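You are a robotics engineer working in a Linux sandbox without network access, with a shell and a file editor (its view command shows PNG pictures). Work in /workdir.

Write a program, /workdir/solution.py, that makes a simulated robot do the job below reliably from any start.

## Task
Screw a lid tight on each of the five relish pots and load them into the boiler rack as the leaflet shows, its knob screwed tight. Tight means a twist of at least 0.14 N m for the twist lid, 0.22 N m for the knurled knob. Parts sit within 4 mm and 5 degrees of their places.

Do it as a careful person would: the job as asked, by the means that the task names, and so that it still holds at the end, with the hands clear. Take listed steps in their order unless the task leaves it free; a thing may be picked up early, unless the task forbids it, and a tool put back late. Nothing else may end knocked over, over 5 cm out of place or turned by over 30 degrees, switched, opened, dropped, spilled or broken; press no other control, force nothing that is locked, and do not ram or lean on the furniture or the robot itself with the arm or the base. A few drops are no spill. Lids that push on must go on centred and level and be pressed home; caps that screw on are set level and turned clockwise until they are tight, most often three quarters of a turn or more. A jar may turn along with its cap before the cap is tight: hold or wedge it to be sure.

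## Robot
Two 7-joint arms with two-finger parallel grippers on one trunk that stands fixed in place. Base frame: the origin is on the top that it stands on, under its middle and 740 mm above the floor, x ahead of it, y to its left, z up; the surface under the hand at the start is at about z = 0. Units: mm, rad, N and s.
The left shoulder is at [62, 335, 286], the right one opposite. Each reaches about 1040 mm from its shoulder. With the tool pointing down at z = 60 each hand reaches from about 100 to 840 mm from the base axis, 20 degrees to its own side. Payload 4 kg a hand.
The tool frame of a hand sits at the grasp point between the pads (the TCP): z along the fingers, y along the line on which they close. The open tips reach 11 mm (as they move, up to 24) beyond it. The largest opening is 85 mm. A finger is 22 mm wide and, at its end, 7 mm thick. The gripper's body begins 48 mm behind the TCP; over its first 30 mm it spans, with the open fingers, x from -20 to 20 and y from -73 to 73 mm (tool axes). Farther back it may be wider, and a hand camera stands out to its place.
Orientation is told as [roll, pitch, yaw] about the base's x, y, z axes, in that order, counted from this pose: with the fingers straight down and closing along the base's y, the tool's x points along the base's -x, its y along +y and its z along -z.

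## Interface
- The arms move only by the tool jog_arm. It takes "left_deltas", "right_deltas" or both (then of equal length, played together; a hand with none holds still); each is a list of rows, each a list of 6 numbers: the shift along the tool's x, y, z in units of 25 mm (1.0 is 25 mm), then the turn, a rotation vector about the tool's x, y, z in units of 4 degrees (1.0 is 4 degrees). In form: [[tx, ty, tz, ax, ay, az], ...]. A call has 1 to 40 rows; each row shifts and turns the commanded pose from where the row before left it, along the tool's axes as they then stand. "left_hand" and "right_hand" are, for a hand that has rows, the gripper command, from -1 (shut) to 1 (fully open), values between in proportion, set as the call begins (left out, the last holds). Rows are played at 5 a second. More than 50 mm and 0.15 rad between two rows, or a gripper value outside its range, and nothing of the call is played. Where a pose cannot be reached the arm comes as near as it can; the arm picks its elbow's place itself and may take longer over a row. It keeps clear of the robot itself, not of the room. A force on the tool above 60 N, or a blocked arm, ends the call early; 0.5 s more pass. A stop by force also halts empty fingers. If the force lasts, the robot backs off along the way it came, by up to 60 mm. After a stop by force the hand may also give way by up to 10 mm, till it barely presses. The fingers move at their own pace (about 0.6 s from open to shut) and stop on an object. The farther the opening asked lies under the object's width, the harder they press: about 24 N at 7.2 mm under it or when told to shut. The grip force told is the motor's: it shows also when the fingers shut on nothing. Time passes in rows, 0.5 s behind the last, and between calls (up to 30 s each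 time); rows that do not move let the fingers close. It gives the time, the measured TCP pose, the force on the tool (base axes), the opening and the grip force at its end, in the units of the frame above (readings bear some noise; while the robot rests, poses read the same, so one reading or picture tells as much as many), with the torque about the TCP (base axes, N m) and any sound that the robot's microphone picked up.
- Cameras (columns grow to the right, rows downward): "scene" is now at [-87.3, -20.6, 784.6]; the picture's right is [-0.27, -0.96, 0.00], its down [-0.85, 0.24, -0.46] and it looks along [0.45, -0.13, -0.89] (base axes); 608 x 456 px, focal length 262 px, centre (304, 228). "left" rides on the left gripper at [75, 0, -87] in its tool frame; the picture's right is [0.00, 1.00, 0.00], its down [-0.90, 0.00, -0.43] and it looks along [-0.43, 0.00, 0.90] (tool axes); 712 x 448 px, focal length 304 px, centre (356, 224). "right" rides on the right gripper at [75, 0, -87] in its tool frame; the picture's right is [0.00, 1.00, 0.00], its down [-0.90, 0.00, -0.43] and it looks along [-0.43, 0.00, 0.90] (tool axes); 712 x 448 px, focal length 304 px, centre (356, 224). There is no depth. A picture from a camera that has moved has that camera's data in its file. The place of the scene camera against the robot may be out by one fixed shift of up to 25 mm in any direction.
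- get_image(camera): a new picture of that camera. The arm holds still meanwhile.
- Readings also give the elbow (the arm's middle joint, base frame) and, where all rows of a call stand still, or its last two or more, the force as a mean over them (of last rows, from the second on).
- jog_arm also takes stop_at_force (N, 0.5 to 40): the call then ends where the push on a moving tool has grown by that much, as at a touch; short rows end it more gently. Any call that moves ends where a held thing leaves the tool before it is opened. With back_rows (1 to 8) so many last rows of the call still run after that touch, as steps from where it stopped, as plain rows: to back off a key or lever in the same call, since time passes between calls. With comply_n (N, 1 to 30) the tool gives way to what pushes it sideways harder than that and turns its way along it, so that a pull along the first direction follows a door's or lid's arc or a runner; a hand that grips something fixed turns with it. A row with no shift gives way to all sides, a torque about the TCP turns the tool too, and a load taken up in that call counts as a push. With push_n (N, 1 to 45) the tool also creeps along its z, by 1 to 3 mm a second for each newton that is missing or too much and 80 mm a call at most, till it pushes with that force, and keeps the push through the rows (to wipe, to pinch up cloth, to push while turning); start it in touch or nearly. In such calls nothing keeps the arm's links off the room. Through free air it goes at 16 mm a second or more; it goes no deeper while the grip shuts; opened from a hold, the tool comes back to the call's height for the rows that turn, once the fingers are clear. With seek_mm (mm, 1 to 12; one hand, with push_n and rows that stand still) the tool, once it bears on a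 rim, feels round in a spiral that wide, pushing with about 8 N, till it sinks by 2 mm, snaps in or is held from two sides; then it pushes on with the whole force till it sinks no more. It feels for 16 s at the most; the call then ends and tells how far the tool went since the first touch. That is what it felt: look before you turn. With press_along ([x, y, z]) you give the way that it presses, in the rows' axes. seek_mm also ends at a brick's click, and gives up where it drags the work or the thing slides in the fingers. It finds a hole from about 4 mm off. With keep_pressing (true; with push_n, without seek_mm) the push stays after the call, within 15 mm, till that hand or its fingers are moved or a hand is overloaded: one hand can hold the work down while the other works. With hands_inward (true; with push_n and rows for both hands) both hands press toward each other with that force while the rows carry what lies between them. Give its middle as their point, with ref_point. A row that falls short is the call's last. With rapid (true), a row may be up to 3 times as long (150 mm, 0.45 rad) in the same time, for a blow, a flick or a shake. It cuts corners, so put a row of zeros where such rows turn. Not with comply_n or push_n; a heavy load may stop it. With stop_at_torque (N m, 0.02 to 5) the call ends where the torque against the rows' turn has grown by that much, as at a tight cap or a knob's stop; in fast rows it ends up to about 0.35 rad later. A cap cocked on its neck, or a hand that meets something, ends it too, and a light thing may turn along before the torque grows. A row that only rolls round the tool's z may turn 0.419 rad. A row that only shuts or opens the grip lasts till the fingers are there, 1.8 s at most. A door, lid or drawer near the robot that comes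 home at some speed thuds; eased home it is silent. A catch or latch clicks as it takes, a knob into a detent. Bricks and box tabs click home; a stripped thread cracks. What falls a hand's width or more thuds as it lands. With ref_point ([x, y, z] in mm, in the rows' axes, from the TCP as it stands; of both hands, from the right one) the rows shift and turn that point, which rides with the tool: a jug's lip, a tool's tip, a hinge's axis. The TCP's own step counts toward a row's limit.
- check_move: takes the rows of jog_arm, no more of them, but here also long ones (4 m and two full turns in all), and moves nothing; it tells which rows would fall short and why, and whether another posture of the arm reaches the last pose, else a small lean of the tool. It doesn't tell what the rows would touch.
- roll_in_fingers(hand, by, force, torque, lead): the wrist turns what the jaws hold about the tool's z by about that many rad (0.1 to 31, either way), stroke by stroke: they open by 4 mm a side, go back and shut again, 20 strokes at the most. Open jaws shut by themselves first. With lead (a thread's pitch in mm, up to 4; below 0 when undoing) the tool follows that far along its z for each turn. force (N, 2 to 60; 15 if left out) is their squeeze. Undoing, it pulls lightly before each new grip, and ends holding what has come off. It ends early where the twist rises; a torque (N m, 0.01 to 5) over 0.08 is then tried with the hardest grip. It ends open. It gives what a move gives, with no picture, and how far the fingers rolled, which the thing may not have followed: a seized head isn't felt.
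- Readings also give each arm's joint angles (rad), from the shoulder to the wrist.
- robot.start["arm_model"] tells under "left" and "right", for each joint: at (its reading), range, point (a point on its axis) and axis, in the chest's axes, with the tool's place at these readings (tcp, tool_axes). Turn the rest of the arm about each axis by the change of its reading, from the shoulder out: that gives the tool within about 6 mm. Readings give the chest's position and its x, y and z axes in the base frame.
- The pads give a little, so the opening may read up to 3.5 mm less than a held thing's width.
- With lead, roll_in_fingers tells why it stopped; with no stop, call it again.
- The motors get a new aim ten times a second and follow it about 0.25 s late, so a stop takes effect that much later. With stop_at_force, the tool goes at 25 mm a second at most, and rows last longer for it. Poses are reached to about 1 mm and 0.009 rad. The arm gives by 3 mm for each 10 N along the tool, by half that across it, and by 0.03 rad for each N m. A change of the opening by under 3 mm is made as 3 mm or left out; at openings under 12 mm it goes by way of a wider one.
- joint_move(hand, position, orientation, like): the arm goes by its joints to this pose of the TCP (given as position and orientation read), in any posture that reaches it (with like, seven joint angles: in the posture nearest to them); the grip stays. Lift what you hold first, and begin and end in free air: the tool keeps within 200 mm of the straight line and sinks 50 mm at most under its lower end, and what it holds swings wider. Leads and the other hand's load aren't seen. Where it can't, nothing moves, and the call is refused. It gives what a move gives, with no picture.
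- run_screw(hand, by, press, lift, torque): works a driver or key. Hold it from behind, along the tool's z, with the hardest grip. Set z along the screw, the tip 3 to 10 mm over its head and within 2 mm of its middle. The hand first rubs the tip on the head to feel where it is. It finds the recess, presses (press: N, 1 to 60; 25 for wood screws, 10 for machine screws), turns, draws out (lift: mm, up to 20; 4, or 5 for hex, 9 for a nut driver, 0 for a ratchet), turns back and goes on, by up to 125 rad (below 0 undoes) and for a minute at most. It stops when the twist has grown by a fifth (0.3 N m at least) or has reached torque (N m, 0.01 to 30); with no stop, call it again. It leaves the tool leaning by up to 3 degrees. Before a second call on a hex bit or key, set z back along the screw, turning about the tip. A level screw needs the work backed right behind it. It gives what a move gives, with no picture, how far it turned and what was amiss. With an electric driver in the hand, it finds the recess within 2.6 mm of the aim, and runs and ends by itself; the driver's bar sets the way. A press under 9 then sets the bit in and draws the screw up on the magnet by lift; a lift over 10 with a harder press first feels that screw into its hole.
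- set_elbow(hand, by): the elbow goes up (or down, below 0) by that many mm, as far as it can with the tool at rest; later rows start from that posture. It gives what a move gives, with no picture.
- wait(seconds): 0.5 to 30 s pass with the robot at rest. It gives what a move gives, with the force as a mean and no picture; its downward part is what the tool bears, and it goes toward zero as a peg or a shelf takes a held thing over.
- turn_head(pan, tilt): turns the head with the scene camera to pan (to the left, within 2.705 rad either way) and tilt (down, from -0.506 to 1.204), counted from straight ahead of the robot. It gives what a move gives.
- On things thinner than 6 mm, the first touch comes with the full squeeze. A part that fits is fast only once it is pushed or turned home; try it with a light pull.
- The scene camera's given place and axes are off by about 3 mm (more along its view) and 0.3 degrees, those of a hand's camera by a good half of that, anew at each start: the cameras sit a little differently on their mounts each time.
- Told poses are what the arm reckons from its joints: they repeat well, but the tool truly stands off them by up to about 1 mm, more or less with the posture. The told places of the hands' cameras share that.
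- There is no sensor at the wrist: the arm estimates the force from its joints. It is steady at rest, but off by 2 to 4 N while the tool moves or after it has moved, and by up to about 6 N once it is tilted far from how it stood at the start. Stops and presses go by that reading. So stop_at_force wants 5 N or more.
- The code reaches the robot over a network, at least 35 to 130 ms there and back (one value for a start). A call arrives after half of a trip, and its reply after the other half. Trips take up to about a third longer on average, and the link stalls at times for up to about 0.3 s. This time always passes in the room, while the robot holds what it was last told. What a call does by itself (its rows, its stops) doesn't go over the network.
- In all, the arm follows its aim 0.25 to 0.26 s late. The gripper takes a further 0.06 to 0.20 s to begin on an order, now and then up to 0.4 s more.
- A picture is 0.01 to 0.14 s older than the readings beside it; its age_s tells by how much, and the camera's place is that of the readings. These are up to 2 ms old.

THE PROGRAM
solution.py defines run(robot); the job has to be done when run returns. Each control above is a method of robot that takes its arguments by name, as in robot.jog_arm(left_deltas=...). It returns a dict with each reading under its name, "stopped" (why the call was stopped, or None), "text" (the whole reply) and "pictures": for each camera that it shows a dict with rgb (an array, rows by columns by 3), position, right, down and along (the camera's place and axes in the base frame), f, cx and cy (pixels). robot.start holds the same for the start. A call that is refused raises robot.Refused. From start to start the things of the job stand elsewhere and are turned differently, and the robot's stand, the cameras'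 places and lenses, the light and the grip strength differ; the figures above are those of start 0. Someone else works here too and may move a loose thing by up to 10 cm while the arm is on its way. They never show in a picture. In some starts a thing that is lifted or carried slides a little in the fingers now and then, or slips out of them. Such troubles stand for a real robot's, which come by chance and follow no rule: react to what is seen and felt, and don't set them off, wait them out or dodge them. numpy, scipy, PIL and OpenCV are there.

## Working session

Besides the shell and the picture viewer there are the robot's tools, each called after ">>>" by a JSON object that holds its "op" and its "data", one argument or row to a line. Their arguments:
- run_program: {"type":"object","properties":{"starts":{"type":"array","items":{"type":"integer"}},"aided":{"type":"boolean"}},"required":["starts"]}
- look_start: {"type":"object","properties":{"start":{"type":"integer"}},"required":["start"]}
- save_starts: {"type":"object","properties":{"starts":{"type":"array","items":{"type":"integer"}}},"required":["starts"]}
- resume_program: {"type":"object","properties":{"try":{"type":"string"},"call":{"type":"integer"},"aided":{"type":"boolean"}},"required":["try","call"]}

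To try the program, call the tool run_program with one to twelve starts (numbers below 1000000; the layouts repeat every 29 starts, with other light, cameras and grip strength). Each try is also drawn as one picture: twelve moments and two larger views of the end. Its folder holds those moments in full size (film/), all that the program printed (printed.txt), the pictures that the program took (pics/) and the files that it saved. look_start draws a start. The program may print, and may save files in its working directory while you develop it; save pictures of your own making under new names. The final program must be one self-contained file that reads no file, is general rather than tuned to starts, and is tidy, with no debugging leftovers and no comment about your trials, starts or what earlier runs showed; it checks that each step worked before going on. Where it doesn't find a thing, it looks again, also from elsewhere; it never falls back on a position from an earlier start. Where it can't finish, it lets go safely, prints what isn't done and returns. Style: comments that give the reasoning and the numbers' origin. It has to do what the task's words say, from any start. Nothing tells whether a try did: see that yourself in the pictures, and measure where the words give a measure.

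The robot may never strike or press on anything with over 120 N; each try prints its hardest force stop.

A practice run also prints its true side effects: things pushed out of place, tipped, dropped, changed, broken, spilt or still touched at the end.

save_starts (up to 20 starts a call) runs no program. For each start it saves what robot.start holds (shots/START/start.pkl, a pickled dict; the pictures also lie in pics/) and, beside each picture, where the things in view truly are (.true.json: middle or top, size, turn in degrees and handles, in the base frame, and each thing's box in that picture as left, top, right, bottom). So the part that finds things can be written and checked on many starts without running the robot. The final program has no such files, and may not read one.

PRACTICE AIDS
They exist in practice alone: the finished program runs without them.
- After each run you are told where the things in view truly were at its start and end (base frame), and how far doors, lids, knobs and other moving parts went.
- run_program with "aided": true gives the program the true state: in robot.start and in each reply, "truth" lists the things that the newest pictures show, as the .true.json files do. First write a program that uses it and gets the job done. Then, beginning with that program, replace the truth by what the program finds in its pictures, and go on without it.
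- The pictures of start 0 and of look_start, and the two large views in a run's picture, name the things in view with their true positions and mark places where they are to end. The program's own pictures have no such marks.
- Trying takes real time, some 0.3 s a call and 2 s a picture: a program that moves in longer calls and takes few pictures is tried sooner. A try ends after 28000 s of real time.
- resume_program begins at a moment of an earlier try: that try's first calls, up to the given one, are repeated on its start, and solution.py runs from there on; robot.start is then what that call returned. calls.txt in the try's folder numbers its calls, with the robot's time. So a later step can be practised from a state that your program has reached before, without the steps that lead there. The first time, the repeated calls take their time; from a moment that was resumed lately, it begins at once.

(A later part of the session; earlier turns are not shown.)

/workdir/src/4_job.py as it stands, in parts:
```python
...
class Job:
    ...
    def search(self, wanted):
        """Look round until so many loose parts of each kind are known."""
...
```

```bash
cd /workdir; cat src/9_dev.py; cat dev/mkres.py dev/harness.py dev/ed.py dev/str.py; ls dev; ls runs | tail -15
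```

```text
# ======== development logging ========
import json as _json, time as _time, traceback as _tb
_SHORT={'boiler rack':'R','ring divider':'V','relish pot':'P','twist lid':'L','clamp disc':'D','knurled knob':'K'}
_KIND={'rack':'R','divider':'V','pot':'P','closed pot':'P','lid':'L','disc':'D','knob':'K'}
class _Proxy:
    def __init__(s,robot):
        s._r=robot; s.start=robot.start; s.Refused=robot.Refused; s.n=0; s.log=open('log.txt','w'); s.pics=open('pics.jsonl','w'); s.job=None; s.last=robot.start; s.step=''; s.truth=None
    def say(s,*a): print(*a,file=s.log); s.log.flush()
    def __getattr__(s,name):
        def f(**k):
            who='/'.join(x.name for x in _tb.extract_stack()[:-1] if x.name not in ('call','play','follow','f','run','attempt','<module>','_run','<lambda>','_run_module_as_main','_run_code','take','shot','from_hand','main'))[-60:]
            try: o=getattr(s._r,name)(**k)
            except s.Refused as e:
                s.say('REFUSED',name,who,e); raise
            s.n+=1
            if name=='get_image':
                c=k['camera']; p=o['pictures'][c]; arm=[a for a in s.job.arms if a.name==c]
                ld=arm[0].load if arm else None; s.truth=o.get('truth')
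                rec=dict(n=s.n,step=s.step,who=who,cam=c,position=np.array(p['position']).tolist(),truth=o.get('truth'),
                  read={q:np.array(s.last[c+'_'+q]).tolist() for q in ('position','orientation','grip_width')} if arm else None,
                  load=dict(kind=ld.thing.kind.name,offset=ld.offset.tolist(),lean=float(ld.lean),angle=float(ld.angle)) if ld else None,
                  things=[(t.kind.name,t.foot.tolist(),float(t.angle),t in s.job.room.loaded) for t in s.job.room.loose+s.job.room.loaded])
                print(_json.dumps(rec),file=s.pics); s.pics.flush(); s.say(s.n,'PIC',c,who)
            elif name=='check_move':
                if 'every row is in reach' not in o['text']: s.say(s.n,'CHECK',who,o['text'][:300].replace('\n',' | '))
            else:
                s.last=o
                h=k.get('hand') or ('left' if 'left_deltas' in k else 'right')
                ex=[l for l in o['text'].split('\n') if not l.startswith(('left_','right_','chest','clock','head','stopped')) and 'joints allow' not in l]
                opt={a:b for a,b in k.items() if 'deltas' not in a and a not in('hand','like','orientation','position','press_along')}
                rows=np.array(k.get(h+'_deltas',[[0]*6])).sum(0)*[25,25,25,4,4,4]
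                tr=''; g='left' if h=='right' else 'right'
                if o.get('truth') and (o[h+'_position'][2]<145 or 'tighten_lid' in who):
                    tr=' '.join('%s(%d,%d,%d y%d t%d)'%(_SHORT[t['name']],*t['centre'][:2],t['foot_top_z'][0],t['yaw'],t['tilt']) for t in o['truth'] if t['name'] in _SHORT and (apart(t['centre'],o[h+'_position'])<25))
                s.say(s.n,o['clock'],h[0],name[:5] if name!='jog_arm' else '',who[-34:],'dz%.0f a%.0f'%(rows[2],rows[5]),{a:round(b,2) for a,b in opt.items()} or '',o[h+'_position'],'F',o[h+'_wrist_force'],'Tz',o[h+'_ft_torque'][2],*(['other',o[g+'_wrist_force'],o[g+'_ft_torque'][2]] if 'tighten_lid' in who else []),'w',o[h+'_grip_width'],o[h+'_gripper_force'],'q',np.round(o[h+'_joint angles'],1).tolist(),('STOP '+o['stopped'][:110]) if o['stopped'] else '',ex or '',tr)
            return o
        return f
def _dump(j):
    T=lambda t:(t.kind.name,t.foot.tolist(),float(t.angle),float(t.blur),t.done)
    r=j.room
    return dict(table=[list(map(float,r.table.low)),list(map(float,r.table.high))],leaflet=[r.leaflet.front.tolist(),atan2(r.leaflet.back[1],r.leaflet.back[0])],loose=list(map(T,r.loose)),loaded=list(map(T,r.loaded)),
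      shifts={k:v.tolist() for k,v in j.eyes.shifts.items()},sought=[k.name for k in j.eyes.sought],troubled=j.troubled,lost=j.lost and j.lost.name,working=j.working.name,
      parking={a.name:(p.at.tolist(),p.yaw) for a,p in j.parking.items()},opening={a.name:a.opening for a in j.arms},
      load=(T(j.working.load.thing),j.working.load.offset.tolist(),float(j.working.load.lean),float(j.working.load.angle)) if j.working.load else None)
def _save(j,n):
    if j.surveyed:
        with open('states.jsonl','a') as f: print(_json.dumps(dict(n=n,**_dump(j))),file=f)
def _load(j,d):
    K={k.name:k for k in(*KINDS,CLOSED_POT)}; T=lambda t:Thing(K[t[0]],np.array(t[1]),*t[2:]); r=j.room
    r.table=Table(*d['table']); r.leaflet=Leaflet(np.array(d['leaflet'][0]),d['leaflet'][1]); r.loose=list(map(T,d['loose'])); r.loaded=list(map(T,d['loaded']))
    for k,v in d['shifts'].items(): j.eyes.shifts[k]=np.array(v)
    j.eyes.sought=KINDS if 'closed pot' not in d['sought'] else tuple(K[k] for k in d['sought']); j.troubled=d['troubled']; j.surveyed=True; j.lost=K.get(d.get('lost')); j.rack=r.known(RACK)[0]; j.divider=(j.placed(DIVIDER) or [None])[0]
    for a in j.arms:
        j.parking[a]=Pose(np.array(d['parking'][a.name][0]),d['parking'][a.name][1]); r.rest(a,j.parking[a],WIDE_OPEN); a.opening=a.opening_sent=d['opening'][a.name]
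        if a.name==d['working']:
            j.working=a
            if d['load']: a.load=Load(T(d['load'][0]),np.array(d['load'][1]),*d['load'][2:])
_run=run
def run(robot):
    import builtins
    px=_Proxy(robot); t0=_time.time()
    init,todo=Job.__init__,Job.to_do
    def i2(self,r):
        px.job=self; init(self,r)
        if '_STATE' in globals(): _load(self,_STATE)
    def t2(self):
        steps=todo(self)
        if steps:
            px.step=steps[0][0]; px.say('=====',px.step,'call',px.n,'real %.0f cpu %.0f'%(_time.time()-t0,_time.process_time()))
            _save(self,px.n)
            if px.n>globals().get('_LIMIT',1e9): raise SystemExit
        return steps
    Job.__init__,Job.to_do=i2,t2
    sc=Picture.scores
    def sc2(*a,**k):
        px.sc=sc(*a,**k); return px.sc
    Picture.scores=sc2
    mr,ml,me=Eyes.measure_rack,Eyes.measure_load,Eyes.measure
    def near(kind,foot):
        c=[t for t in (px.truth or []) if _SHORT.get(t['name'])==_KIND[kind.name]]
        if not c: return ''
        t=min(c,key=lambda t:apart(t['centre'],foot)); f=np.array([*t['centre'][:2],t['foot_top_z'][0]])
        if kind is DIVIDER: f=f-6.3*heading(radians(t['yaw']-90))
        return 'err %s yaw %.1f tilt %.1f'%((foot-f).round(1).tolist(),t['yaw'],t['tilt'])
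    def mr2(self,picture,rack):
        f=rack.foot; ok=mr(self,picture,rack); px.say('    RACK',ok,np.round(px.sc,2).tolist(),'moved',(rack.foot-f).round(1).tolist()[:2],near(RACK,rack.foot)); return ok
    def ml2(picture,arm):
        f=arm.load_foot(); ok=ml(picture,arm); px.say('    LOAD',arm.load.thing.kind.name,ok,'slid',(arm.load_foot()-f).round(1).tolist(),near(arm.load.thing.kind,arm.load_foot())); return ok
    def me2(picture,thing,reach=8.0):
        f=thing.foot; ok=me(picture,thing,reach); px.say('    MEAS',thing.kind.name,ok,'like %.2f'%picture.likeness(thing.kind,np.array([*thing.foot,thing.angle]),0.3),'moved',(thing.foot-f).round(1).tolist()[:2],near(thing.kind,thing.foot)); return ok
    Eyes.measure_rack,Eyes.measure_load,Eyes.measure=mr2,staticmethod(ml2),staticmethod(me2)
    ff=Eyes.fit_fallen
    def ff2(self,pictures,kind,place):
        import sys; L={}
        def prof(fr,ev,arg):
            if ev=='return' and fr.f_code.co_name=='fit_fallen': L.update(fr.f_locals)
        t=_time.process_time(); sys.setprofile(prof); o=ff(self,pictures,kind,place); sys.setprofile(None)
        f=L['lying'](L['best']); a=f.axis; c=[np.isfinite(L['inside']).mean(),np.nanmean(L['inside']),np.nanmean(L['around'])]
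        T=[t for t in (px.truth or []) if _SHORT.get(t['name'])==_KIND[kind.name] and apart(t['centre'],place)<70 and (t['tilt']>1 or t['foot_top_z'][0]<50)]
        px.say('    FALLEN',kind.name,bool(o),'at',place.round().tolist(),np.round(c,2).tolist(),'middle',f.middle.round(1).tolist(),'tilt %.0f way %.0f bottom %.1f cpu %.0f'%(np.degrees(acos(a[2])),np.degrees(atan2(a[1],a[0])),f.bottom,_time.process_time()-t),[(t['centre'],t['tilt']) for t in T]); return o
    Eyes.fit_fallen=ff2
    def pr(*a,**k):
        if 'file' not in k:
            px.say('>>>',*a)
            if a and str(a[0]).isupper(): return
        builtins.print(*a,**k)
    globals()['print']=pr
    try: _run(px)
    except SystemExit: pass
    except Exception:
        px.say(_tb.format_exc()); raise
    px.say('===== end call',px.n,'real %.0f cpu %.0f'%(_time.time()-t0,_time.process_time()))
    if px.last.get('truth') is not None:
        o=robot.get_image(camera='scene')
        px.say('END',' '.join('%s(%d,%d,%d y%d t%d)'%(_SHORT[t['name']],*t['centre'][:2],t['foot_top_z'][0],t['yaw'],t['tilt']) for t in o['truth'] if t['name'] in _SHORT))
"""mkres.py run n [limit]: solution.py that resumes from the saved state at my call n; prints the robot's call number"""
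import sys,json,os,subprocess
run,n=sys.argv[1],int(sys.argv[2]); f=f'/workdir/runs/{run}/states.jsonl'
if os.path.exists(f): d=[d for d in map(json.loads,open(f)) if d['n']==n][-1]
else:
    sys.path.insert(0,'/workdir/dev'); from ev import *
    X=Replay(run); X.survey(); X.calib(); r=[r for r in X.R if r['n']>n][0]; R=X.room
    T=lambda t:(t[0],t[1],t[2],1.0,t[0] in('divider','closed pot'))
    park=lambda sd:([60+380*cos(radians(25)),sd*(330+380*sin(radians(25))),400],sd*radians(25))
    d=dict(table=[list(map(float,R.table.low)),list(map(float,R.table.high))],leaflet=[R.leaflet.front.tolist(),atan2(R.leaflet.back[1],R.leaflet.back[0])],loose=[T(t) for t in r['things'] if not t[3]],loaded=[T(t) for t in r['things'] if t[3]],
      shifts={k:v.tolist() for k,v in X.eyes.shifts.items()},sought=['rack','disc','divider','pot','closed pot','lid','knob'],troubled=True,working=r['cam'],parking=dict(left=park(1),right=park(-1)),opening=dict(left=0,right=68),load=None)
subprocess.run(['/workdir/mk.sh','dev'])
open('/workdir/solution.py','a').write(f'\n_STATE={d!r}\n_LIMIT={sys.argv[3] if len(sys.argv)>3 else 1e9}\n')

_todo0=Job.to_do
def _drop(self):
    kind,(r,ang,z,lean)=_DROPKIND,_DROPS.pop(0)
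    arm=self.fetch(kind,lambda arm,lean:not lean and self.reaches(arm,kind,self.on_post(130),[arm.azimuth(self.rack.foot)]))
    az=arm.azimuth(self.rack.foot)
    p=arm.pose_for(self.rack.foot+r*heading(az+radians(ang))+UP*z,az)
    self.travel(arm,p.level(max(p.at[2],190))); arm.go(Pose(p.at,p.yaw,radians(lean)))
    arm.grip(85); arm.load=None; self.lost=kind; self.link.call('wait',seconds=1.0)
    print('DROPPED',r,ang,z,lean); raise Trouble('dropped')
def _todo1(self):
    s=_todo0(self)
    if s and s[0][0] not in('clearing up','retrieving a part'):
        if not _DROPS or not self.room.known(_DROPKIND): raise SystemExit
        return [('drop %d'%len(_DROPS),lambda:_drop(self))]
    return s
Job.to_do=_todo1
class F:
    def __init__(s,p): s.p='/workdir/src/'+p; s.s=open(s.p).read()
    def rep(s,a,b):
        assert s.s.count(a)==1,(a,s.s.count(a))
        s.s=s.s.replace(a,b); open(s.p,'w').write(s.s)
import sys,json; sys.path.insert(0,'/workdir/dev')
from ev import *
def setup(run):
    X=Replay(run); d=json.loads(open(f'/workdir/runs/{run}/states.jsonl').readline()); r=X.room
    r.table=Table(*d['table']); r.leaflet=Leaflet(np.array(d['leaflet'][0]),d['leaflet'][1])
    for k,v in d['shifts'].items(): X.eyes.shifts[k]=np.array(v)
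    return X
def at(X,n):
    r=[r for r in X.R if r['n']==n][0]
    th=[(Thing(BYNAME[t[0]],np.array(t[1]),t[2]),t[3]) for t in r['things']]
    X.room.loose=[t for t,l in th if not l]; X.room.loaded=[t for t,l in th if l]
    return X.pic(r),r
if __name__=='__main__':
    X=setup(sys.argv[1]); rows=[]
    for n in map(int,sys.argv[2:]):
        p,r=at(X,n); m=X.eyes.strange(p,LID); u,v=p.project(X.room.known(RACK)[0].foot+UP*70).astype(int)
        g=np.dstack([np.nan_to_num(m,nan=0)*255]*3).astype(np.uint8); g[np.isnan(m)]=(0,0,160)
        c=lambda im: cv2.resize(cv2.getRectSubPix(np.ascontiguousarray(im),(260,260),(float(u),float(v))),None,fx=1.7,fy=1.7)
        rows.append(np.vstack([c(p.rgb[...,::-1]),c(g)])); print(n,[q.round() for q in X.eyes.patches(p,LID)])
    cv2.imwrite('/workdir/v/a.png',np.hstack(rows))
4_job_old.py.txt
b1.py
base0.py
col.py
crop.py
dbg.py
det.py
det2.py
det3.py
drops.py
ds.py
ed.py
elb.py
ev.py
fcol.py
fing.py
fm.py
fp.py
fp2.py
harness.py
hold.py
hold2.py
hold3.py
hold4.py
hv.py
ikfit.py
kin0.py
knob.py
lf.sh
lg.py
lidrel.py
mkres.py
mock.py
ov.py
pinch.py
pm.sh
res_truth.py
rk.py
rk2.py
sheet.py
st.py
str.py
sur.py
sur2.py
swv.py
tab.py
tables.json
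top.py
tune.py
tw.py
vis.py
z.py
037_start136
038_start136
039_start136
040_start200
040_start201
040_start202
040_start203
040_start204
040_start205
040_start206
040_start207
040_start208
040_start209
040_start210
040_start211
```

```bash
cd /workdir; ls runs/040_start204 runs/040_start204/pics | head -20; grep -h "LOAD" runs/0[234]*/log.txt | grep -v "slid \[0.0, 0.0, 0.0\]" | grep -v "slid \[-0.0\|slid \[0.0, -0.0, 0.0\]" | cut -c1-120 | head -70; cat dev/ev.py
```

```text
runs/040_start204:
calls.txt
film
film.png
log.txt
pics
pics.jsonl
printed.txt
solution.py
states.jsonl

runs/040_start204/pics:
000_left.json
000_left.png
000_right.json
000_right.png
000_scene.json
000_scene.png
008_scene.json
008_scene.png
>>> LOAD pot [0.2 0.9 0.4] tilt 0 ang 9.0
>>> LOAD pot [ 0.7  0.1 -1.3] tilt 3 ang 62.1
>>> LOAD divider [ 0.  -0.5 -0.4] tilt 0 ang -0.0
>>> LOAD pot [-0.2  0.2 -0.1] tilt 0 ang 0.0
>>> LOAD pot [-0.8  0.6 -0.1] tilt 0 ang 0.5
>>> LOAD pot [ 0.3 -0.9 -0.9] tilt 0 ang -0.3
>>> LOAD pot [-1.4 -0.9 -0.1] tilt 0 ang -0.0
>>> LOAD pot [-0.6 -0.6  0.2] tilt 0 ang 0.4
>>> LOAD lid [0.8 0.8 0.2] tilt 0 ang 0.5
>>> LOAD pot [-0.7 -0.8 -1. ] tilt 0 ang -67.9
>>> LOAD pot [-0.2  0.8 -0. ] tilt 0 ang -45.8
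>>> LOAD lid [-1.1  1.1 -0.1] tilt 0 ang 0.3
>>> LOAD pot [-0.2 -0.7  0.3] tilt 1 ang -46.0
>>> LOAD pot [-0.3 -0.   0.3] tilt 0 ang -31.8
>>> LOAD lid [ 0.4 -0.  -0.3] tilt 0 ang -0.5
>>> LOAD pot [-1.2  0.5 -0.3] tilt 1 ang 179.9
>>> LOAD pot [ 2.8  0.1 -1.1] tilt 0 ang -122.0
>>> LOAD lid [-0.3  1.5 -0. ] tilt 0 ang -0.2
>>> LOAD pot [-0.9 -0.7 -0.1] tilt 1 ang 127.0
>>> LOAD pot [-0.4  1.5 -0.5] tilt 0 ang 160.0
>>> LOAD lid [-0.8  0.2  0.2] tilt 0 ang 0.3
>>> LOAD pot [-1.4 -0.1  0.2] tilt 1 ang 56.0
>>> LOAD pot [ 0.5  0.4 -0. ] tilt 0 ang 77.0
>>> LOAD disc [-0.3 -0.2 -0.4] tilt 0 ang 0.6
>>> LOAD knob [-1.  -0.3 -0.3] tilt 0 ang 0.4
>>> LOAD divider [1.4 0.8 0.2] tilt 0 ang -0.2
>>> LOAD pot [-0.1 -0.1 -0. ] tilt 0 ang 1.0
>>> LOAD pot [-0.  -0.1  0.2] tilt 0 ang -0.3
>>> LOAD pot [ 0.1 -0.1 -0.6] tilt 0 ang 0.4
>>> LOAD pot [ 0.3  0.  -0.4] tilt 0 ang 0.2
>>> LOAD pot [-0.3 -0.6 -0.1] tilt 0 ang -0.9
>>> LOAD lid [-0.5  0.2 -0.4] tilt 0 ang 0.2
>>> LOAD pot [ 0.4 -0.5 -0.2] tilt 0 ang 173.0
>>> LOAD pot [ 0.4  0.1 -0.1] tilt 1 ang -166.9
>>> LOAD lid [ 0.3 -1.1  0.6] tilt 0 ang 0.3
>>> LOAD pot [ 0.5  0.5 -0. ] tilt 0 ang 14.3
>>> LOAD pot [ 0.2 -0.3 -0.2] tilt 0 ang 29.0
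>>> LOAD lid [-0.3 -0.6 -0.5] tilt 0 ang 0.5
>>> LOAD pot [ 0.4 -0.2  0.2] tilt 0 ang 160.1
>>> LOAD pot [-0.3  0.3  0.1] tilt 1 ang -179.9
>>> LOAD lid [-0.1 -0.2  0.2] tilt 0 ang -0.9
>>> LOAD pot [ 0.5 -0.6 -0. ] tilt 1 ang 107.1
>>> LOAD pot [ 0.  -0.3  0.6] tilt 0 ang 123.1
>>> LOAD lid [-0.6  0.3  0.5] tilt 0 ang 0.1
>>> LOAD pot [ 0.2  0.3 -0.2] tilt 0 ang 68.0
>>> LOAD pot [ 0.3 -0.2 -0. ] tilt 0 ang 88.8
>>> LOAD disc [ 0.1  0.3 -0.4] tilt 0 ang -0.6
>>> LOAD knob [ 0.1 -0.2  0.4] tilt 0 ang -0.8
>>> LOAD divider [-0.8  1.4  0.3] tilt 0 ang -1.0
>>> LOAD pot [ 0.1 -0.7 -0.2] tilt 0 ang 0.1
>>> LOAD pot [-0.3 -0.3 -0.3] tilt 0 ang 0.3
>>> LOAD pot [-0.4  1.9 -0.5] tilt 0 ang 0.5
>>> LOAD pot [-0.4 -0.  -0.4] tilt 0 ang 0.1
>>> LOAD pot [ 0.  -0.4 -0.2] tilt 0 ang 0.2
>>> LOAD lid [ 0.3 -0.4  0. ] tilt 0 ang 0.2
>>> LOAD pot [ 0.1 -0.6  0.2] tilt 0 ang 17.0
>>> LOAD pot [ 0.2 -0.7 -0.1] tilt 1 ang 35.1
>>> LOAD lid [ 0.4 -0.3 -0. ] tilt 0 ang -0.7
>>> LOAD pot [-0.6 -0.1  0.3] tilt 0 ang -71.0
>>> LOAD pot [-0.3 -0.2  0. ] tilt 0 ang -53.0
>>> LOAD lid [ 0.3 -0.1 -0.5] tilt 0 ang -0.3
>>> LOAD pot [-0.4 -0.2 -0.6] tilt 0 ang 137.0
>>> LOAD pot [ 0.3 -0.9 -1. ] tilt 1 ang 157.4
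>>> LOAD lid [ 0.2 -0.1  0.1] tilt 0 ang -0.7
>>> LOAD pot [-0.1 -0.5 -0.6] tilt 0 ang 132.1
>>> LOAD pot [ 0.1 -0.6 -0.4] tilt 1 ang 149.0
>>> LOAD lid [-0.  -0.1  0.3] tilt 0 ang -0.0
>>> LOAD pot [ 0.4 -0.2 -0. ] tilt 0 ang -171.0
>>> LOAD pot [-0.4 -0.9 -0.5] tilt 1 ang -154.8
>>> LOAD disc [-0.6  1.4 -0.6] tilt 0 ang -0.4
"""common for evaluation: replays logged pictures through Eyes"""
import sys,types,re,time,warnings; sys.path.insert(0,'/workdir/dev')
from ds import *; import vis
S=types.ModuleType('S'); sys.modules['S']=S
exec(''.join(open('/workdir/src/'+f).read() for f in ['1_model.py','2_eyes.py','3_room.py']),S.__dict__)
from S import *
from scipy.spatial.transform import Rotation
NAMES={'boiler rack':RACK,'ring divider':DIVIDER,'relish pot':POT,'twist lid':LID,'clamp disc':DISC,'knurled knob':KNOB}
BYNAME={k.name:k for k in (*KINDS,CLOSED_POT)}
def true_things(truth):
    out=[]
    for t in truth:
        if t['name'] in NAMES:
            k=NAMES[t['name']]; foot=np.array([*t['centre'][:2],t['foot_top_z'][0]],float); a=radians(t['yaw'])
            if k is DIVIDER: a-=pi/2; foot-=6.3*heading(a)
            out.append(Thing(k,foot,a)); out[-1].tilt=t['tilt']
    return out
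def axes_of(r): return Rotation.from_euler('xyz',r['read']['orientation']).as_matrix()@np.diag([-1.,1,-1])
class Replay:
    def __init__(s,run):
        s.R=index(run); s.readings={}
        for h,sd in(('left',1),('right',-1)):
            az=-sd*radians(10); s.readings.update({h+'_position':[60+380*cos(az),330*sd+380*sin(az),400],h+'_orientation':[0,0,wrap(az+pi)],h+'_grip_width':85,h+'_joint angles':[0]*7})
        s.arms=[Arm(s,'left'),Arm(s,'right')]; s.room=Room(s.arms); s.eyes=Eyes(s,s.room)
    def call(s,name,**k):
        if name=='get_image': c=picture(s.r); s.rgb=c['rgb']; return dict(pictures={k['camera']:c})
    def pic(s,r):
        s.r=r
        if r['cam']=='scene': p=s.eyes.from_head(0)
        else:
            for k,v in r['read'].items(): s.readings[r['cam']+'_'+k]=v
            s.arm=arm=s.arms[r['cam']=='right']; arm.aim_at,arm.aim_axes=arm.at,arm.axes
            for a in s.arms: a.load=None
            if r['load']: l=r['load']; arm.load=Load(Thing(BYNAME[l['kind']],np.zeros(3)),np.array(l['offset']),l['lean'],l['angle'])
            p=s.eyes.from_hand(arm)
        p.rgb=s.rgb; return p
    def survey(s):
        P=[s.pic(r) for r in s.R[:7]]; s.eyes.map_room(P[:3],P[3:]); return P
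    def calib(s):
        for arm in s.arms:
            rs=[r for r in s.R if r['cam']==arm.name and 'true_up' in r['who']][-2:]
            for r in s.R:
                if r['cam']==arm.name and r['who'].endswith(('begin','begin/look')): s.pic(r)
            if len(rs)==2:
                t=[t for t in true_things(rs[0]['truth']) if t.kind is RACK][0]; s.eyes.calibrate(arm,[s.pic(r) for r in rs],t)
    def all_truth(s,n=12):
        th={}
        for r in s.R[:n]:
            for t in true_things(r['truth']): th[t.kind.name,tuple(t.foot.round())]=t
        return list(th.values())
    def true_leaflet(s):
        leaf=[t for r in s.R[:7] for t in r['truth'] if t['name']=='leaflet' and np.hypot(*t['centre'][:2])<750 and t['centre'][0]>300][0]
        a=radians(leaf['yaw'])+pi/2; return Leaflet(np.array([*leaf['centre'][:2],0])-96*heading(a),a)
```

```bash
cd /workdir; awk '/setting the knob/{f=1} f' runs/040_start204/log.txt | cut -c1-260 | head -70
```

```text
===== setting the knob call 485 real 1349 cpu 49
487 894.1 l  ob/fetch/pick/travel/park/take_way dz-215 a-58  [404.9, 490.5, 398.7] F [0.4, 0.1, -0.8] Tz 0.0 w 42.4 0.1 q [-0.3, 0.2, 0.2, 1.4, -0.0, 1.6, 0.0]   
489 900.6 r  et_knob/fetch/pick/travel/take_way dz232 a-102  [162.3, 112.9, 164.6] F [0.1, 0.4, -1.6] Tz -0.24 w 85.2 0.1 q [1.1, 0.5, -0.3, 1.7, 0.2, 1.0, -0.2]   
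490 PIC right set_knob/fetch/pick/look
    MEAS knob True like 1.67 moved [-2.1, 0.4] err [-0.4, 0.9, 0.0] yaw -71.0 tilt 0.0
491 902.6 r  set_knob/fetch/pick/go dz95 a0 {'right_hand': 0.22} [159.8, 112.3, 69.9] F [0.6, 0.4, 0.5] Tz -0.17 w 52.4 0.0 q [1.2, 0.7, -0.3, 1.8, 0.2, 0.7, -0.2]   K(160,112,0 y-71 t0)
492 PIC right set_knob/fetch/pick/look
    MEAS knob True like 1.77 moved [-0.5, 0.6] err [-0.9, 1.5, 0.0] yaw -71.0 tilt 0.0
493 905.4 r  set_knob/fetch/pick/take_hold/feel dz32 a0 {'stop_at_force': 7} [159.5, 112.1, 37.8] F [0.4, -0.1, -0.6] Tz -0.15 w 52.4 0.1 q [1.2, 0.7, -0.2, 1.8, 0.3, 0.6, -0.2]   K(160,112,0 y-71 t0)
494 907.3 r  set_knob/fetch/pick/take_hold/grip dz0 a0 {'right_hand': -1.0} [159.5, 112.4, 38.2] F [1.8, 1.0, 0.2] Tz -0.2 w 35.2 42.3 q [1.2, 0.7, -0.2, 1.8, 0.3, 0.6, -0.2]   K(159,112,0 y-70 t0)
495 908.9 r  set_knob/fetch/pick/go dz-15 a0  [159.3, 112.6, 53.0] F [0.6, 0.5, -3.0] Tz -0.31 w 35.2 42.3 q [1.2, 0.7, -0.2, 1.8, 0.3, 0.7, -0.2]   K(159,112,15 y-70 t0)
497 914.4 r  set_knob/bring/travel/take_way dz-142 a-92  [362.7, 130.7, 195.2] F [-0.8, 0.2, -0.9] Tz -0.05 w 35.2 42.3 q [0.6, 0.8, -0.7, 1.3, 0.5, 1.3, 1.6]   
498 915.8 r set_e b/bring/travel/take_way/lift_elbow dz0 a0 {'by': 300} [362.5, 130.8, 195.3] F [0.2, 0.7, -1.9] Tz -0.29 w 35.2 43.0 q [0.8, 0.7, -0.4, 1.3, 0.2, 1.2, 1.8]  ['right hand out of reach, approached as far as the arm can: row 1'] 
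499 PIC right set_knob/bring/look_at_rack/look
    LOAD knob True slid [-3.5, 0.7, 9.9] err [-5.6, 0.5, 10.0] yaw 21.0 tilt 0.0
    RACK True [0.29, 0.29] moved [-1.7, 0.4] err [0.6, -0.9, 0.0] yaw 83.0 tilt 0.0
500 917.7 r  set_knob/insert/go dz57 a-0  [365.7, 130.2, 141.2] F [-1.2, 0.3, 5.5] Tz -0.14 w 35.2 42.5 q [0.8, 0.7, -0.4, 1.4, 0.3, 1.1, 1.8]   R(361,132,0 y83 t0) V(356,129,4 y-62 t0) D(361,131,75 y131 t0) K(367,131,103 y22 t1)
501 918.9 r  set_knob/insert/go dz3 a0  [365.8, 130.7, 141.1] F [2.1, -1.9, 11.0] Tz -0.14 w 35.2 42.0 q [0.8, 0.8, -0.4, 1.3, 0.3, 1.1, 1.8]   R(360,132,0 y83 t0) V(356,129,4 y-62 t0) D(361,131,75 y131 t0) K(367,131,103 y22 t0)
502 920.1 r  set_knob/insert/go dz3 a0  [365.7, 130.6, 141.1] F [2.9, -1.7, 13.9] Tz -0.14 w 35.2 42.2 q [0.8, 0.8, -0.4, 1.3, 0.3, 1.1, 1.8]   R(360,132,0 y83 t0) V(356,129,4 y-62 t0) D(361,131,75 y131 t0) K(367,131,103 y22 t0)
503 921.2 r  set_knob/insert/go dz3 a0  [365.6, 130.6, 141.1] F [3.4, -2.8, 18.4] Tz -0.14 w 35.2 42.1 q [0.8, 0.8, -0.4, 1.3, 0.3, 1.1, 1.8]   R(360,132,0 y83 t0) V(356,129,4 y-62 t0) D(361,131,75 y131 t0) K(367,131,103 y22 t0)
504 922.6 r  set_knob/insert/feel dz15 a-0 {'stop_at_force': 7} [365.5, 130.6, 141.1] F [0.5, -0.1, -0.3] Tz -0.15 w 35.2 42.4 q [0.8, 0.8, -0.4, 1.3, 0.3, 1.1, 1.8] STOP stopped in row 4 (right hand): the force on the tool changed by as much as was asked; the
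505 934.2 r  set_knob/insert/press dz0 a0 {'push_n': 8, 'seek_mm': 3} [359.8, 131.5, 138.2] F [-0.2, -0.6, 1.6] Tz -0.21 w 35.2 42.9 q [0.8, 0.8, -0.4, 1.3, 0.3, 1.1, 1.8] STOP stopped in row 5 (right hand): it sank and bears again, or is held from two sides; 
506 935.6 r  set_knob/insert/feel dz12 a-0 {'stop_at_force': 7} [359.8, 131.5, 138.2] F [0.6, -1.3, 1.9] Tz -0.2 w 35.2 42.1 q [0.8, 0.8, -0.4, 1.3, 0.3, 1.1, 1.8] STOP stopped in row 4 (right hand): the force on the tool changed by as much as was asked; the c
507 952.7 r  set_knob/insert/press dz0 a0 {'push_n': 8, 'seek_mm': 4} [359.5, 131.5, 137.6] F [0.5, 0.2, 5.6] Tz -0.19 w 35.2 42.2 q [0.8, 0.8, -0.4, 1.4, 0.3, 1.1, 1.7]  ['the right tool went since the first touch: [-0.3, -0.1, -0.6]'] R(360,132,0 y83 t0) V(3
508 954.0 r  set_knob/insert/feel dz12 a0 {'stop_at_force': 7} [359.6, 131.6, 137.7] F [0.2, 0.6, -0.6] Tz -0.21 w 35.2 41.8 q [0.8, 0.8, -0.4, 1.4, 0.3, 1.1, 1.7] STOP stopped in row 3 (right hand): the force on the tool changed by as much as was asked; the c
509 971.2 r  set_knob/insert/press dz0 a0 {'push_n': 8, 'seek_mm': 5} [359.9, 131.9, 137.1] F [0.3, 0.2, 9.4] Tz -0.14 w 35.2 41.9 q [0.8, 0.8, -0.4, 1.3, 0.3, 1.1, 1.7]  ['the right tool went since the first touch: [0.3, 0.3, -0.6]'] R(360,132,0 y83 t0) V(356
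510 972.6 r  set_knob/insert/feel dz11 a-0 {'stop_at_force': 7} [359.8, 131.7, 137.0] F [2.9, 2.7, 0.6] Tz -0.15 w 35.2 41.8 q [0.8, 0.8, -0.4, 1.3, 0.3, 1.1, 1.7] STOP stopped in row 4 (right hand): the force on the tool changed by as much as was asked; the c
>>> setting the knob: the knob does not go down to its seat
===== clearing up call 510 real 1508 cpu 51
511 974.8 r  recover/go dz-48 a-0  [358.6, 129.9, 185.2] F [-0.4, -0.7, -24.9] Tz -0.13 w 35.2 41.6 q [0.7, 0.7, -0.4, 1.3, 0.3, 1.2, 1.7]   
513 979.8 r  put_aside/put_down/travel/take_way dz139 a90  [173.6, 118.8, 116.0] F [1.2, -1.5, 0.7] Tz -0.3 w 37.2 39.6 q [1.3, 0.6, -0.0, 1.8, 0.1, 0.8, -0.1] STOP stopped in row 20 (right hand): the force on the tool passed its limit at 60 N (the readings ar
>>> clearing up: the right arm stopped in row 20 (right hand): the force on the tool passed its limit at 60 N (the readings are from after the stop); the commanded pose is now the measured one
===== clearing up call 513 real 1527 cpu 52
514 982.2 r  recover/go dz-69 a0  [172.8, 117.8, 180.5] F [0.2, 0.7, -0.8] Tz -0.35 w 37.2 38.5 q [1.3, 0.5, -0.1, 1.7, 0.0, 0.9, -0.0]  ['stops so far: 1, the hardest at 60 N'] 
515 983.4 r  recover/go dz-4 a0  [173.5, 118.7, 185.4] F [0.6, 0.5, -1.1] Tz -0.36 w 37.2 39.2 q [1.3, 0.5, -0.1, 1.7, 0.0, 0.9, -0.0]  ['stops so far: 1, the hardest at 60 N'] 
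517 985.8 r  put_aside/put_down/travel/take_way dz136 a0  [172.5, 100.6, 115.4] F [-0.8, -1.4, 2.6] Tz -0.16 w 36.8 38.0 q [1.3, 0.5, -0.0, 1.8, 0.1, 0.8, -0.1] STOP stopped in row 7 (right hand): the force on the tool passed its limit at 75 N (the readings ar
>>> clearing up: the right arm stopped in row 7 (right hand): the force on the tool passed its limit at 75 N (the readings are from after the stop); the commanded pose is now the measured one
===== clearing up call 517 real 1535 cpu 52
518 987.4 r  recover/go dz-70 a0  [172.5, 100.6, 184.7] F [-0.2, -1.3, -1.0] Tz -0.29 w 36.8 38.2 q [1.2, 0.4, -0.1, 1.7, 0.0, 1.0, -0.0]  ['stops so far: 2, the hardest at 75 N'] 
520 989.8 r  put_aside/put_down/travel/take_way dz137 a-1  [172.3, 100.3, 115.6] F [-0.9, -0.9, 5.6] Tz -0.05 w 36.8 37.9 q [1.3, 0.6, -0.1, 1.8, 0.1, 0.8, -0.1] STOP stopped in row 7 (right hand): the force on the tool passed its limit at 70 N (the readings a
>>> clearing up: the right arm stopped in row 7 (right hand): the force on the tool passed its limit at 70 N (the readings are from after the stop); the commanded pose is now the measured one
===== clearing up call 520 real 1542 cpu 52
521 991.4 r  recover/go dz-69 a0  [172.6, 100.1, 184.8] F [-0.6, -0.1, -0.2] Tz -0.15 w 36.8 37.5 q [1.2, 0.4, -0.1, 1.7, 0.0, 1.0, -0.0]  ['stops so far: 3, the hardest at 75 N'] 
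523 993.7 r  put_aside/put_down/travel/take_way dz137 a-0  [172.7, 100.3, 115.3] F [0.1, -0.8, 2.9] Tz -0.31 w 36.8 37.6 q [1.3, 0.6, -0.1, 1.8, 0.1, 0.8, -0.1] STOP stopped in row 7 (right hand): the force on the tool passed its limit at 87 N (the readings ar
>>> clearing up: the right arm stopped in row 7 (right hand): the force on the tool passed its limit at 87 N (the readings are from after the stop); the commanded pose is now the measured one
===== clearing up call 523 real 1548 cpu 53
524 995.3 r  recover/go dz-70 a0  [173.3, 99.1, 184.7] F [-1.3, 0.4, -1.0] Tz -0.16 w 36.8 37.5 q [1.2, 0.4, -0.1, 1.7, 0.1, 1.0, -0.0]  ['stops so far: 4, the hardest at 87 N'] 
526 997.7 r  put_aside/put_down/travel/take_way dz137 a-0  [172.7, 100.4, 115.4] F [1.0, -0.4, 2.5] Tz -0.25 w 36.8 37.3 q [1.3, 0.6, -0.1, 1.8, 0.1, 0.8, -0.1] STOP stopped in row 7 (right hand): the force on the tool passed its limit at 90 N (the readings ar
>>> clearing up: the right arm stopped in row 7 (right hand): the force on the tool passed its limit at 90 N (the readings are from after the stop); the commanded pose is now the measured one
===== clearing up call 526 real 1555 cpu 53
527 999.3 r  recover/go dz-70 a0  [172.7, 100.3, 185.2] F [-1.3, -0.7, -1.9] Tz -0.27 w 36.8 37.7 q [1.2, 0.4, -0.1, 1.7, 0.1, 1.0, -0.1]  ['stops so far: 5, the hardest at 90 N'] 
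529 1001.6 r  put_aside/put_down/travel/take_way dz137 a-0  [172.8, 100.1, 115.3] F [-0.7, 0.0, 2.2] Tz -0.14 w 36.8 37.2 q [1.3, 0.6, -0.1, 1.8, 0.1, 0.8, -0.1] STOP stopped in row 7 (right hand): the force on the tool passed its limit at 81 N (the readings a
>>> clearing up: the right arm stopped in row 7 (right hand): the force on the tool passed its limit at 81 N (the readings are from after the stop); the commanded pose is now the measured one
===== clearing up call 529 real 1562 cpu 53
530 1003.2 r  recover/go dz-70 a0  [172.3, 100.1, 184.5] F [-1.0, 1.2, -2.6] Tz -0.25 w 36.8 37.7 q [1.2, 0.4, -0.1, 1.7, 0.1, 1.0, -0.1]  ['stops so far: 6, the hardest at 90 N'] 
532 1005.5 r  put_aside/put_down/travel/take_way dz137 a-1  [172.3, 99.5, 115.3] F [-1.7, -1.0, 3.2] Tz -0.08 w 36.8 37.8 q [1.3, 0.6, -0.1, 1.8, 0.1, 0.8, -0.1] STOP stopped in row 7 (right hand): the force on the tool passed its limit at 67 N (the readings a
>>> clearing up: the right arm stopped in row 7 (right hand): the force on the tool passed its limit at 67 N (the readings are from after the stop); the commanded pose is now the measured one
===== clearing up call 532 real 1568 cpu 54
533 1007.1 r  recover/go dz-70 a0  [172.1, 99.2, 184.7] F [-1.0, 0.0, -2.2] Tz -0.11 w 36.8 37.3 q [1.2, 0.4, -0.2, 1.7, 0.1, 1.0, -0.1]  ['stops so far: 7, the hardest at 90 N'] 
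535 1009.5 r  put_aside/put_down/travel/take_way dz137 a-0  [172.7, 100.0, 115.2] F [0.2, 0.8, 3.1] Tz -0.06 w 36.8 37.3 q [1.3, 0.6, -0.1, 1.8, 0.1, 0.8, -0.1] STOP stopped in row 7 (right hand): the force on the tool passed its limit at 67 N (the readings ar
>>> clearing up: the right arm stopped in row 7 (right hand): the force on the tool passed its limit at 67 N (the readings are from after the stop); the commanded pose is now the measured one
===== clearing up call 535 real 1574 cpu 54
537 1012.0 r  put_aside/put_down/travel/take_way dz67 a-0  [172.7, 100.0, 115.0] F [0.4, -0.3, 2.4] Tz -0.14 w 36.8 37.7 q [1.3, 0.6, -0.1, 1.8, 0.2, 0.8, -0.2] STOP stopped in row 8 (right hand): the force on the tool passed its limit at 76 N (the readings ar
>>> drawing back: the right arm stopped in row 8 (right hand): the force on the tool passed its limit at 76 N (the readings are from after the stop); the commanded pose is now the measured one
>>> Not done: clearing up, retrieving a part, seating a pot, setting the knob, tightening the knob
===== end call 537 real 1580 cpu 54
END R(186,97,0 y-3 t0) V(183,101,4 y-148 t0) P(222,139,4 y55 t0) P(182,41,4 y114 t0) P(132,82,4 y-120 t0) P(157,142,4 y85 t0) D(186,97,75 y41 t0) L(132,82,63 y98 t0) L(182,41,63 y-87 t0) L(157,142,63 y-23 t0) L(222,139,63 y83 t0) L(237,75,63 y126 t0) K(173,96,
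```

```bash
cd /workdir; grep -H "    LOAD" runs/0[234]*/log.txt | grep -v "slid \[0.0, 0.0, 0.0\]" | awk '{ $2=$2; print }' | python3 -c "
import sys,re
for l in sys.stdin:
    m=re.search(r'slid \[(.*?)\]',l); v=list(map(float,m.group(1).split(',')))
    if max(map(abs,v))>2.5: print(l.strip()[5:150])
" | head -70; echo; grep -H "    LOAD" runs/0[234]*/log.txt | python3 -c "
import sys,re
for l in sys.stdin:
    m=re.search(r'err \[(.*?)\]',l)
    if not m: continue
    v=list(map(float,m.group(1).split(',')))
    if max(map(abs,v))>2.8: print(' '.join(l.split())[5:150])
" | head -50
```

```text
024_start0/log.txt: LOAD lid True slid [-2.3, -4.3, -2.2] err [-0.6, -3.3, -1.4] yaw -137.0 tilt 1.0
024_start10/log.txt: LOAD divider True slid [0.2, 0.1, -6.4] err [-1.9, 0.2, -2.2] yaw -88.0 tilt 0.0
024_start11/log.txt: LOAD lid True slid [-1.5, 0.2, 5.6] err [-0.4, -0.7, -0.9] yaw -155.0 tilt 1.0
024_start16/log.txt: LOAD closed pot True slid [0.2, -4.5, -6.0] err [-1.0, -6.6, -6.0] yaw -110.0 tilt 1.0
024_start16/log.txt: LOAD closed pot True slid [3.6, 4.6, 6.0] err [-0.7, 0.1, -0.1] yaw -128.0 tilt 1.0
024_start2/log.txt: LOAD closed pot True slid [-0.1, 3.0, -0.9] err [-0.1, 0.6, -1.2] yaw -135.0 tilt 1.0
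026_start119/log.txt: LOAD pot True slid [-0.0, 0.7, -4.3] err [0.5, 0.3, 1.1] yaw 34.0 tilt 0.0
026_start122/log.txt: LOAD lid True slid [-0.3, -1.7, 4.7] err [-0.2, -1.7, -0.4] yaw -88.0 tilt 2.0
026_start131/log.txt: LOAD pot True slid [-0.8, 0.6, -8.8] err [-1.0, 0.6, -2.5] yaw -93.0 tilt 0.0
026_start131/log.txt: LOAD lid True slid [-0.1, 0.5, -3.2] err [0.5, -0.4, 1.3] yaw -131.0 tilt 3.0
028_start136/log.txt: LOAD closed pot True slid [-4.6, -1.6, -2.1] err [-2.3, -0.5, -0.5] yaw -29.0 tilt 2.0
028_start138/log.txt: LOAD lid True slid [0.0, -0.2, 5.4] err [-1.1, -0.0, 1.6] yaw -45.0 tilt 179.0
028_start138/log.txt: LOAD lid True slid [-0.2, 0.9, 7.9] err [-0.3, -0.2, 0.9] yaw -24.0 tilt 180.0
028_start141/log.txt: LOAD closed pot True slid [0.2, 1.3, -2.6] err [0.1, -0.7, -1.9] yaw 138.0 tilt 1.0
040_start203/log.txt: LOAD divider True slid [0.6, 0.4, -6.4] err [-0.7, -0.7, -1.8] yaw -39.0 tilt 0.0
040_start204/log.txt: LOAD knob True slid [-3.5, 0.7, 9.9] err [-5.6, 0.5, 10.0] yaw 21.0 tilt 0.0
040_start205/log.txt: LOAD closed pot True slid [-0.1, 3.6, -1.7] err [0.1, 0.5, -1.2] yaw -129.0 tilt 1.0
040_start209/log.txt: LOAD pot True slid [-0.1, 2.2, -3.8] err [0.1, 1.9, -3.6] yaw 101.0 tilt 0.0
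040_start211/log.txt: LOAD pot True slid [-2.5, 0.9, -5.8] err [-0.6, -0.0, -1.6] yaw -99.0 tilt 0.0
040_start211/log.txt: LOAD lid True slid [-2.2, -1.4, -6.2] err [-2.5, -2.0, -1.2] yaw -114.0 tilt 4.0

024_start0/log.txt: LOAD lid True slid [-2.3, -4.3, -2.2] err [-0.6, -3.3, -1.4] yaw -137.0 tilt 1.0
024_start11/log.txt: LOAD closed pot True slid [0.0, 0.0, 0.0] err [0.4, -2.9, 0.5] yaw 133.0 tilt 0.0
024_start16/log.txt: LOAD closed pot True slid [0.2, -4.5, -6.0] err [-1.0, -6.6, -6.0] yaw -110.0 tilt 1.0
024_start2/log.txt: LOAD closed pot True slid [0.0, 0.0, 0.0] err [-3.0, 1.2, -0.3] yaw 148.0 tilt 1.0
026_start117/log.txt: LOAD closed pot True slid [0.0, 0.0, 0.0] err [-0.5, -3.0, 0.2] yaw 7.0 tilt 0.0
026_start119/log.txt: LOAD divider True slid [0.0, 0.0, 0.0] err [-1.3, 1.2, 3.1] yaw -150.0 tilt 0.0
026_start123/log.txt: LOAD lid True slid [0.0, 0.0, 0.0] err [-3.1, 0.1, 0.1] yaw -35.0 tilt 0.0
026_start131/log.txt: LOAD closed pot True slid [0.0, 0.0, 0.0] err [-3.3, -0.0, 0.5] yaw 168.0 tilt 0.0
028_start134/log.txt: LOAD lid True slid [0.0, 0.0, 0.0] err [-0.2, 0.2, -4.1] yaw 113.0 tilt 0.0
028_start136/log.txt: LOAD closed pot True slid [0.0, 0.0, 0.0] err [-0.0, -3.1, 0.3] yaw -49.0 tilt 1.0
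028_start141/log.txt: LOAD divider True slid [0.0, 0.0, 0.0] err [-2.1, -1.1, 3.9] yaw 70.0 tilt 4.0
028_start142/log.txt: LOAD pot True slid [0.0, 0.0, 0.0] err [-2.9, -2.0, 0.4] yaw 136.0 tilt 1.0
028_start144/log.txt: LOAD closed pot True slid [0.0, 0.0, 0.0] err [2.1, -3.6, 0.6] yaw -142.0 tilt 1.0
030_start136/log.txt: LOAD pot True slid [0.0, 0.0, 0.0] err [-0.8, 0.5, 2.9] yaw -88.0 tilt 0.0
030_start136/log.txt: LOAD closed pot True slid [0.0, 0.0, 0.0] err [-1.0, -3.2, 0.2] yaw -148.0 tilt 1.0
030_start136/log.txt: LOAD closed pot True slid [0.0, 0.0, 0.0] err [0.0, 4.6, 0.2] yaw 63.0 tilt 2.0
030_start136/log.txt: LOAD closed pot True slid [0.0, 0.0, 0.0] err [-0.4, -3.5, 0.3] yaw -53.0 tilt 1.0
030_start136/log.txt: LOAD closed pot True slid [0.0, 0.0, 0.0] err [2.4, 3.6, 0.2] yaw 134.0 tilt 0.0
030_start144/log.txt: LOAD closed pot True slid [0.0, 0.0, 0.0] err [1.2, -2.9, -0.1] yaw -139.0 tilt 1.0
030_start151/log.txt: LOAD closed pot True slid [0.0, 0.0, 0.0] err [-3.7, -0.1, -0.4] yaw -120.0 tilt 0.0
030_start151/log.txt: LOAD disc True slid [0.0, 0.0, 0.0] err [-2.9, 2.1, 0.6] yaw 148.0 tilt 0.0
040_start204/log.txt: LOAD knob True slid [-3.5, 0.7, 9.9] err [-5.6, 0.5, 10.0] yaw 21.0 tilt 0.0
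040_start205/log.txt: LOAD closed pot True slid [0.0, 0.0, 0.0] err [1.8, 3.4, 0.8] yaw -136.0 tilt 1.0
040_start209/log.txt: LOAD pot True slid [-0.1, 2.2, -3.8] err [0.1, 1.9, -3.6] yaw 101.0 tilt 0.0
```

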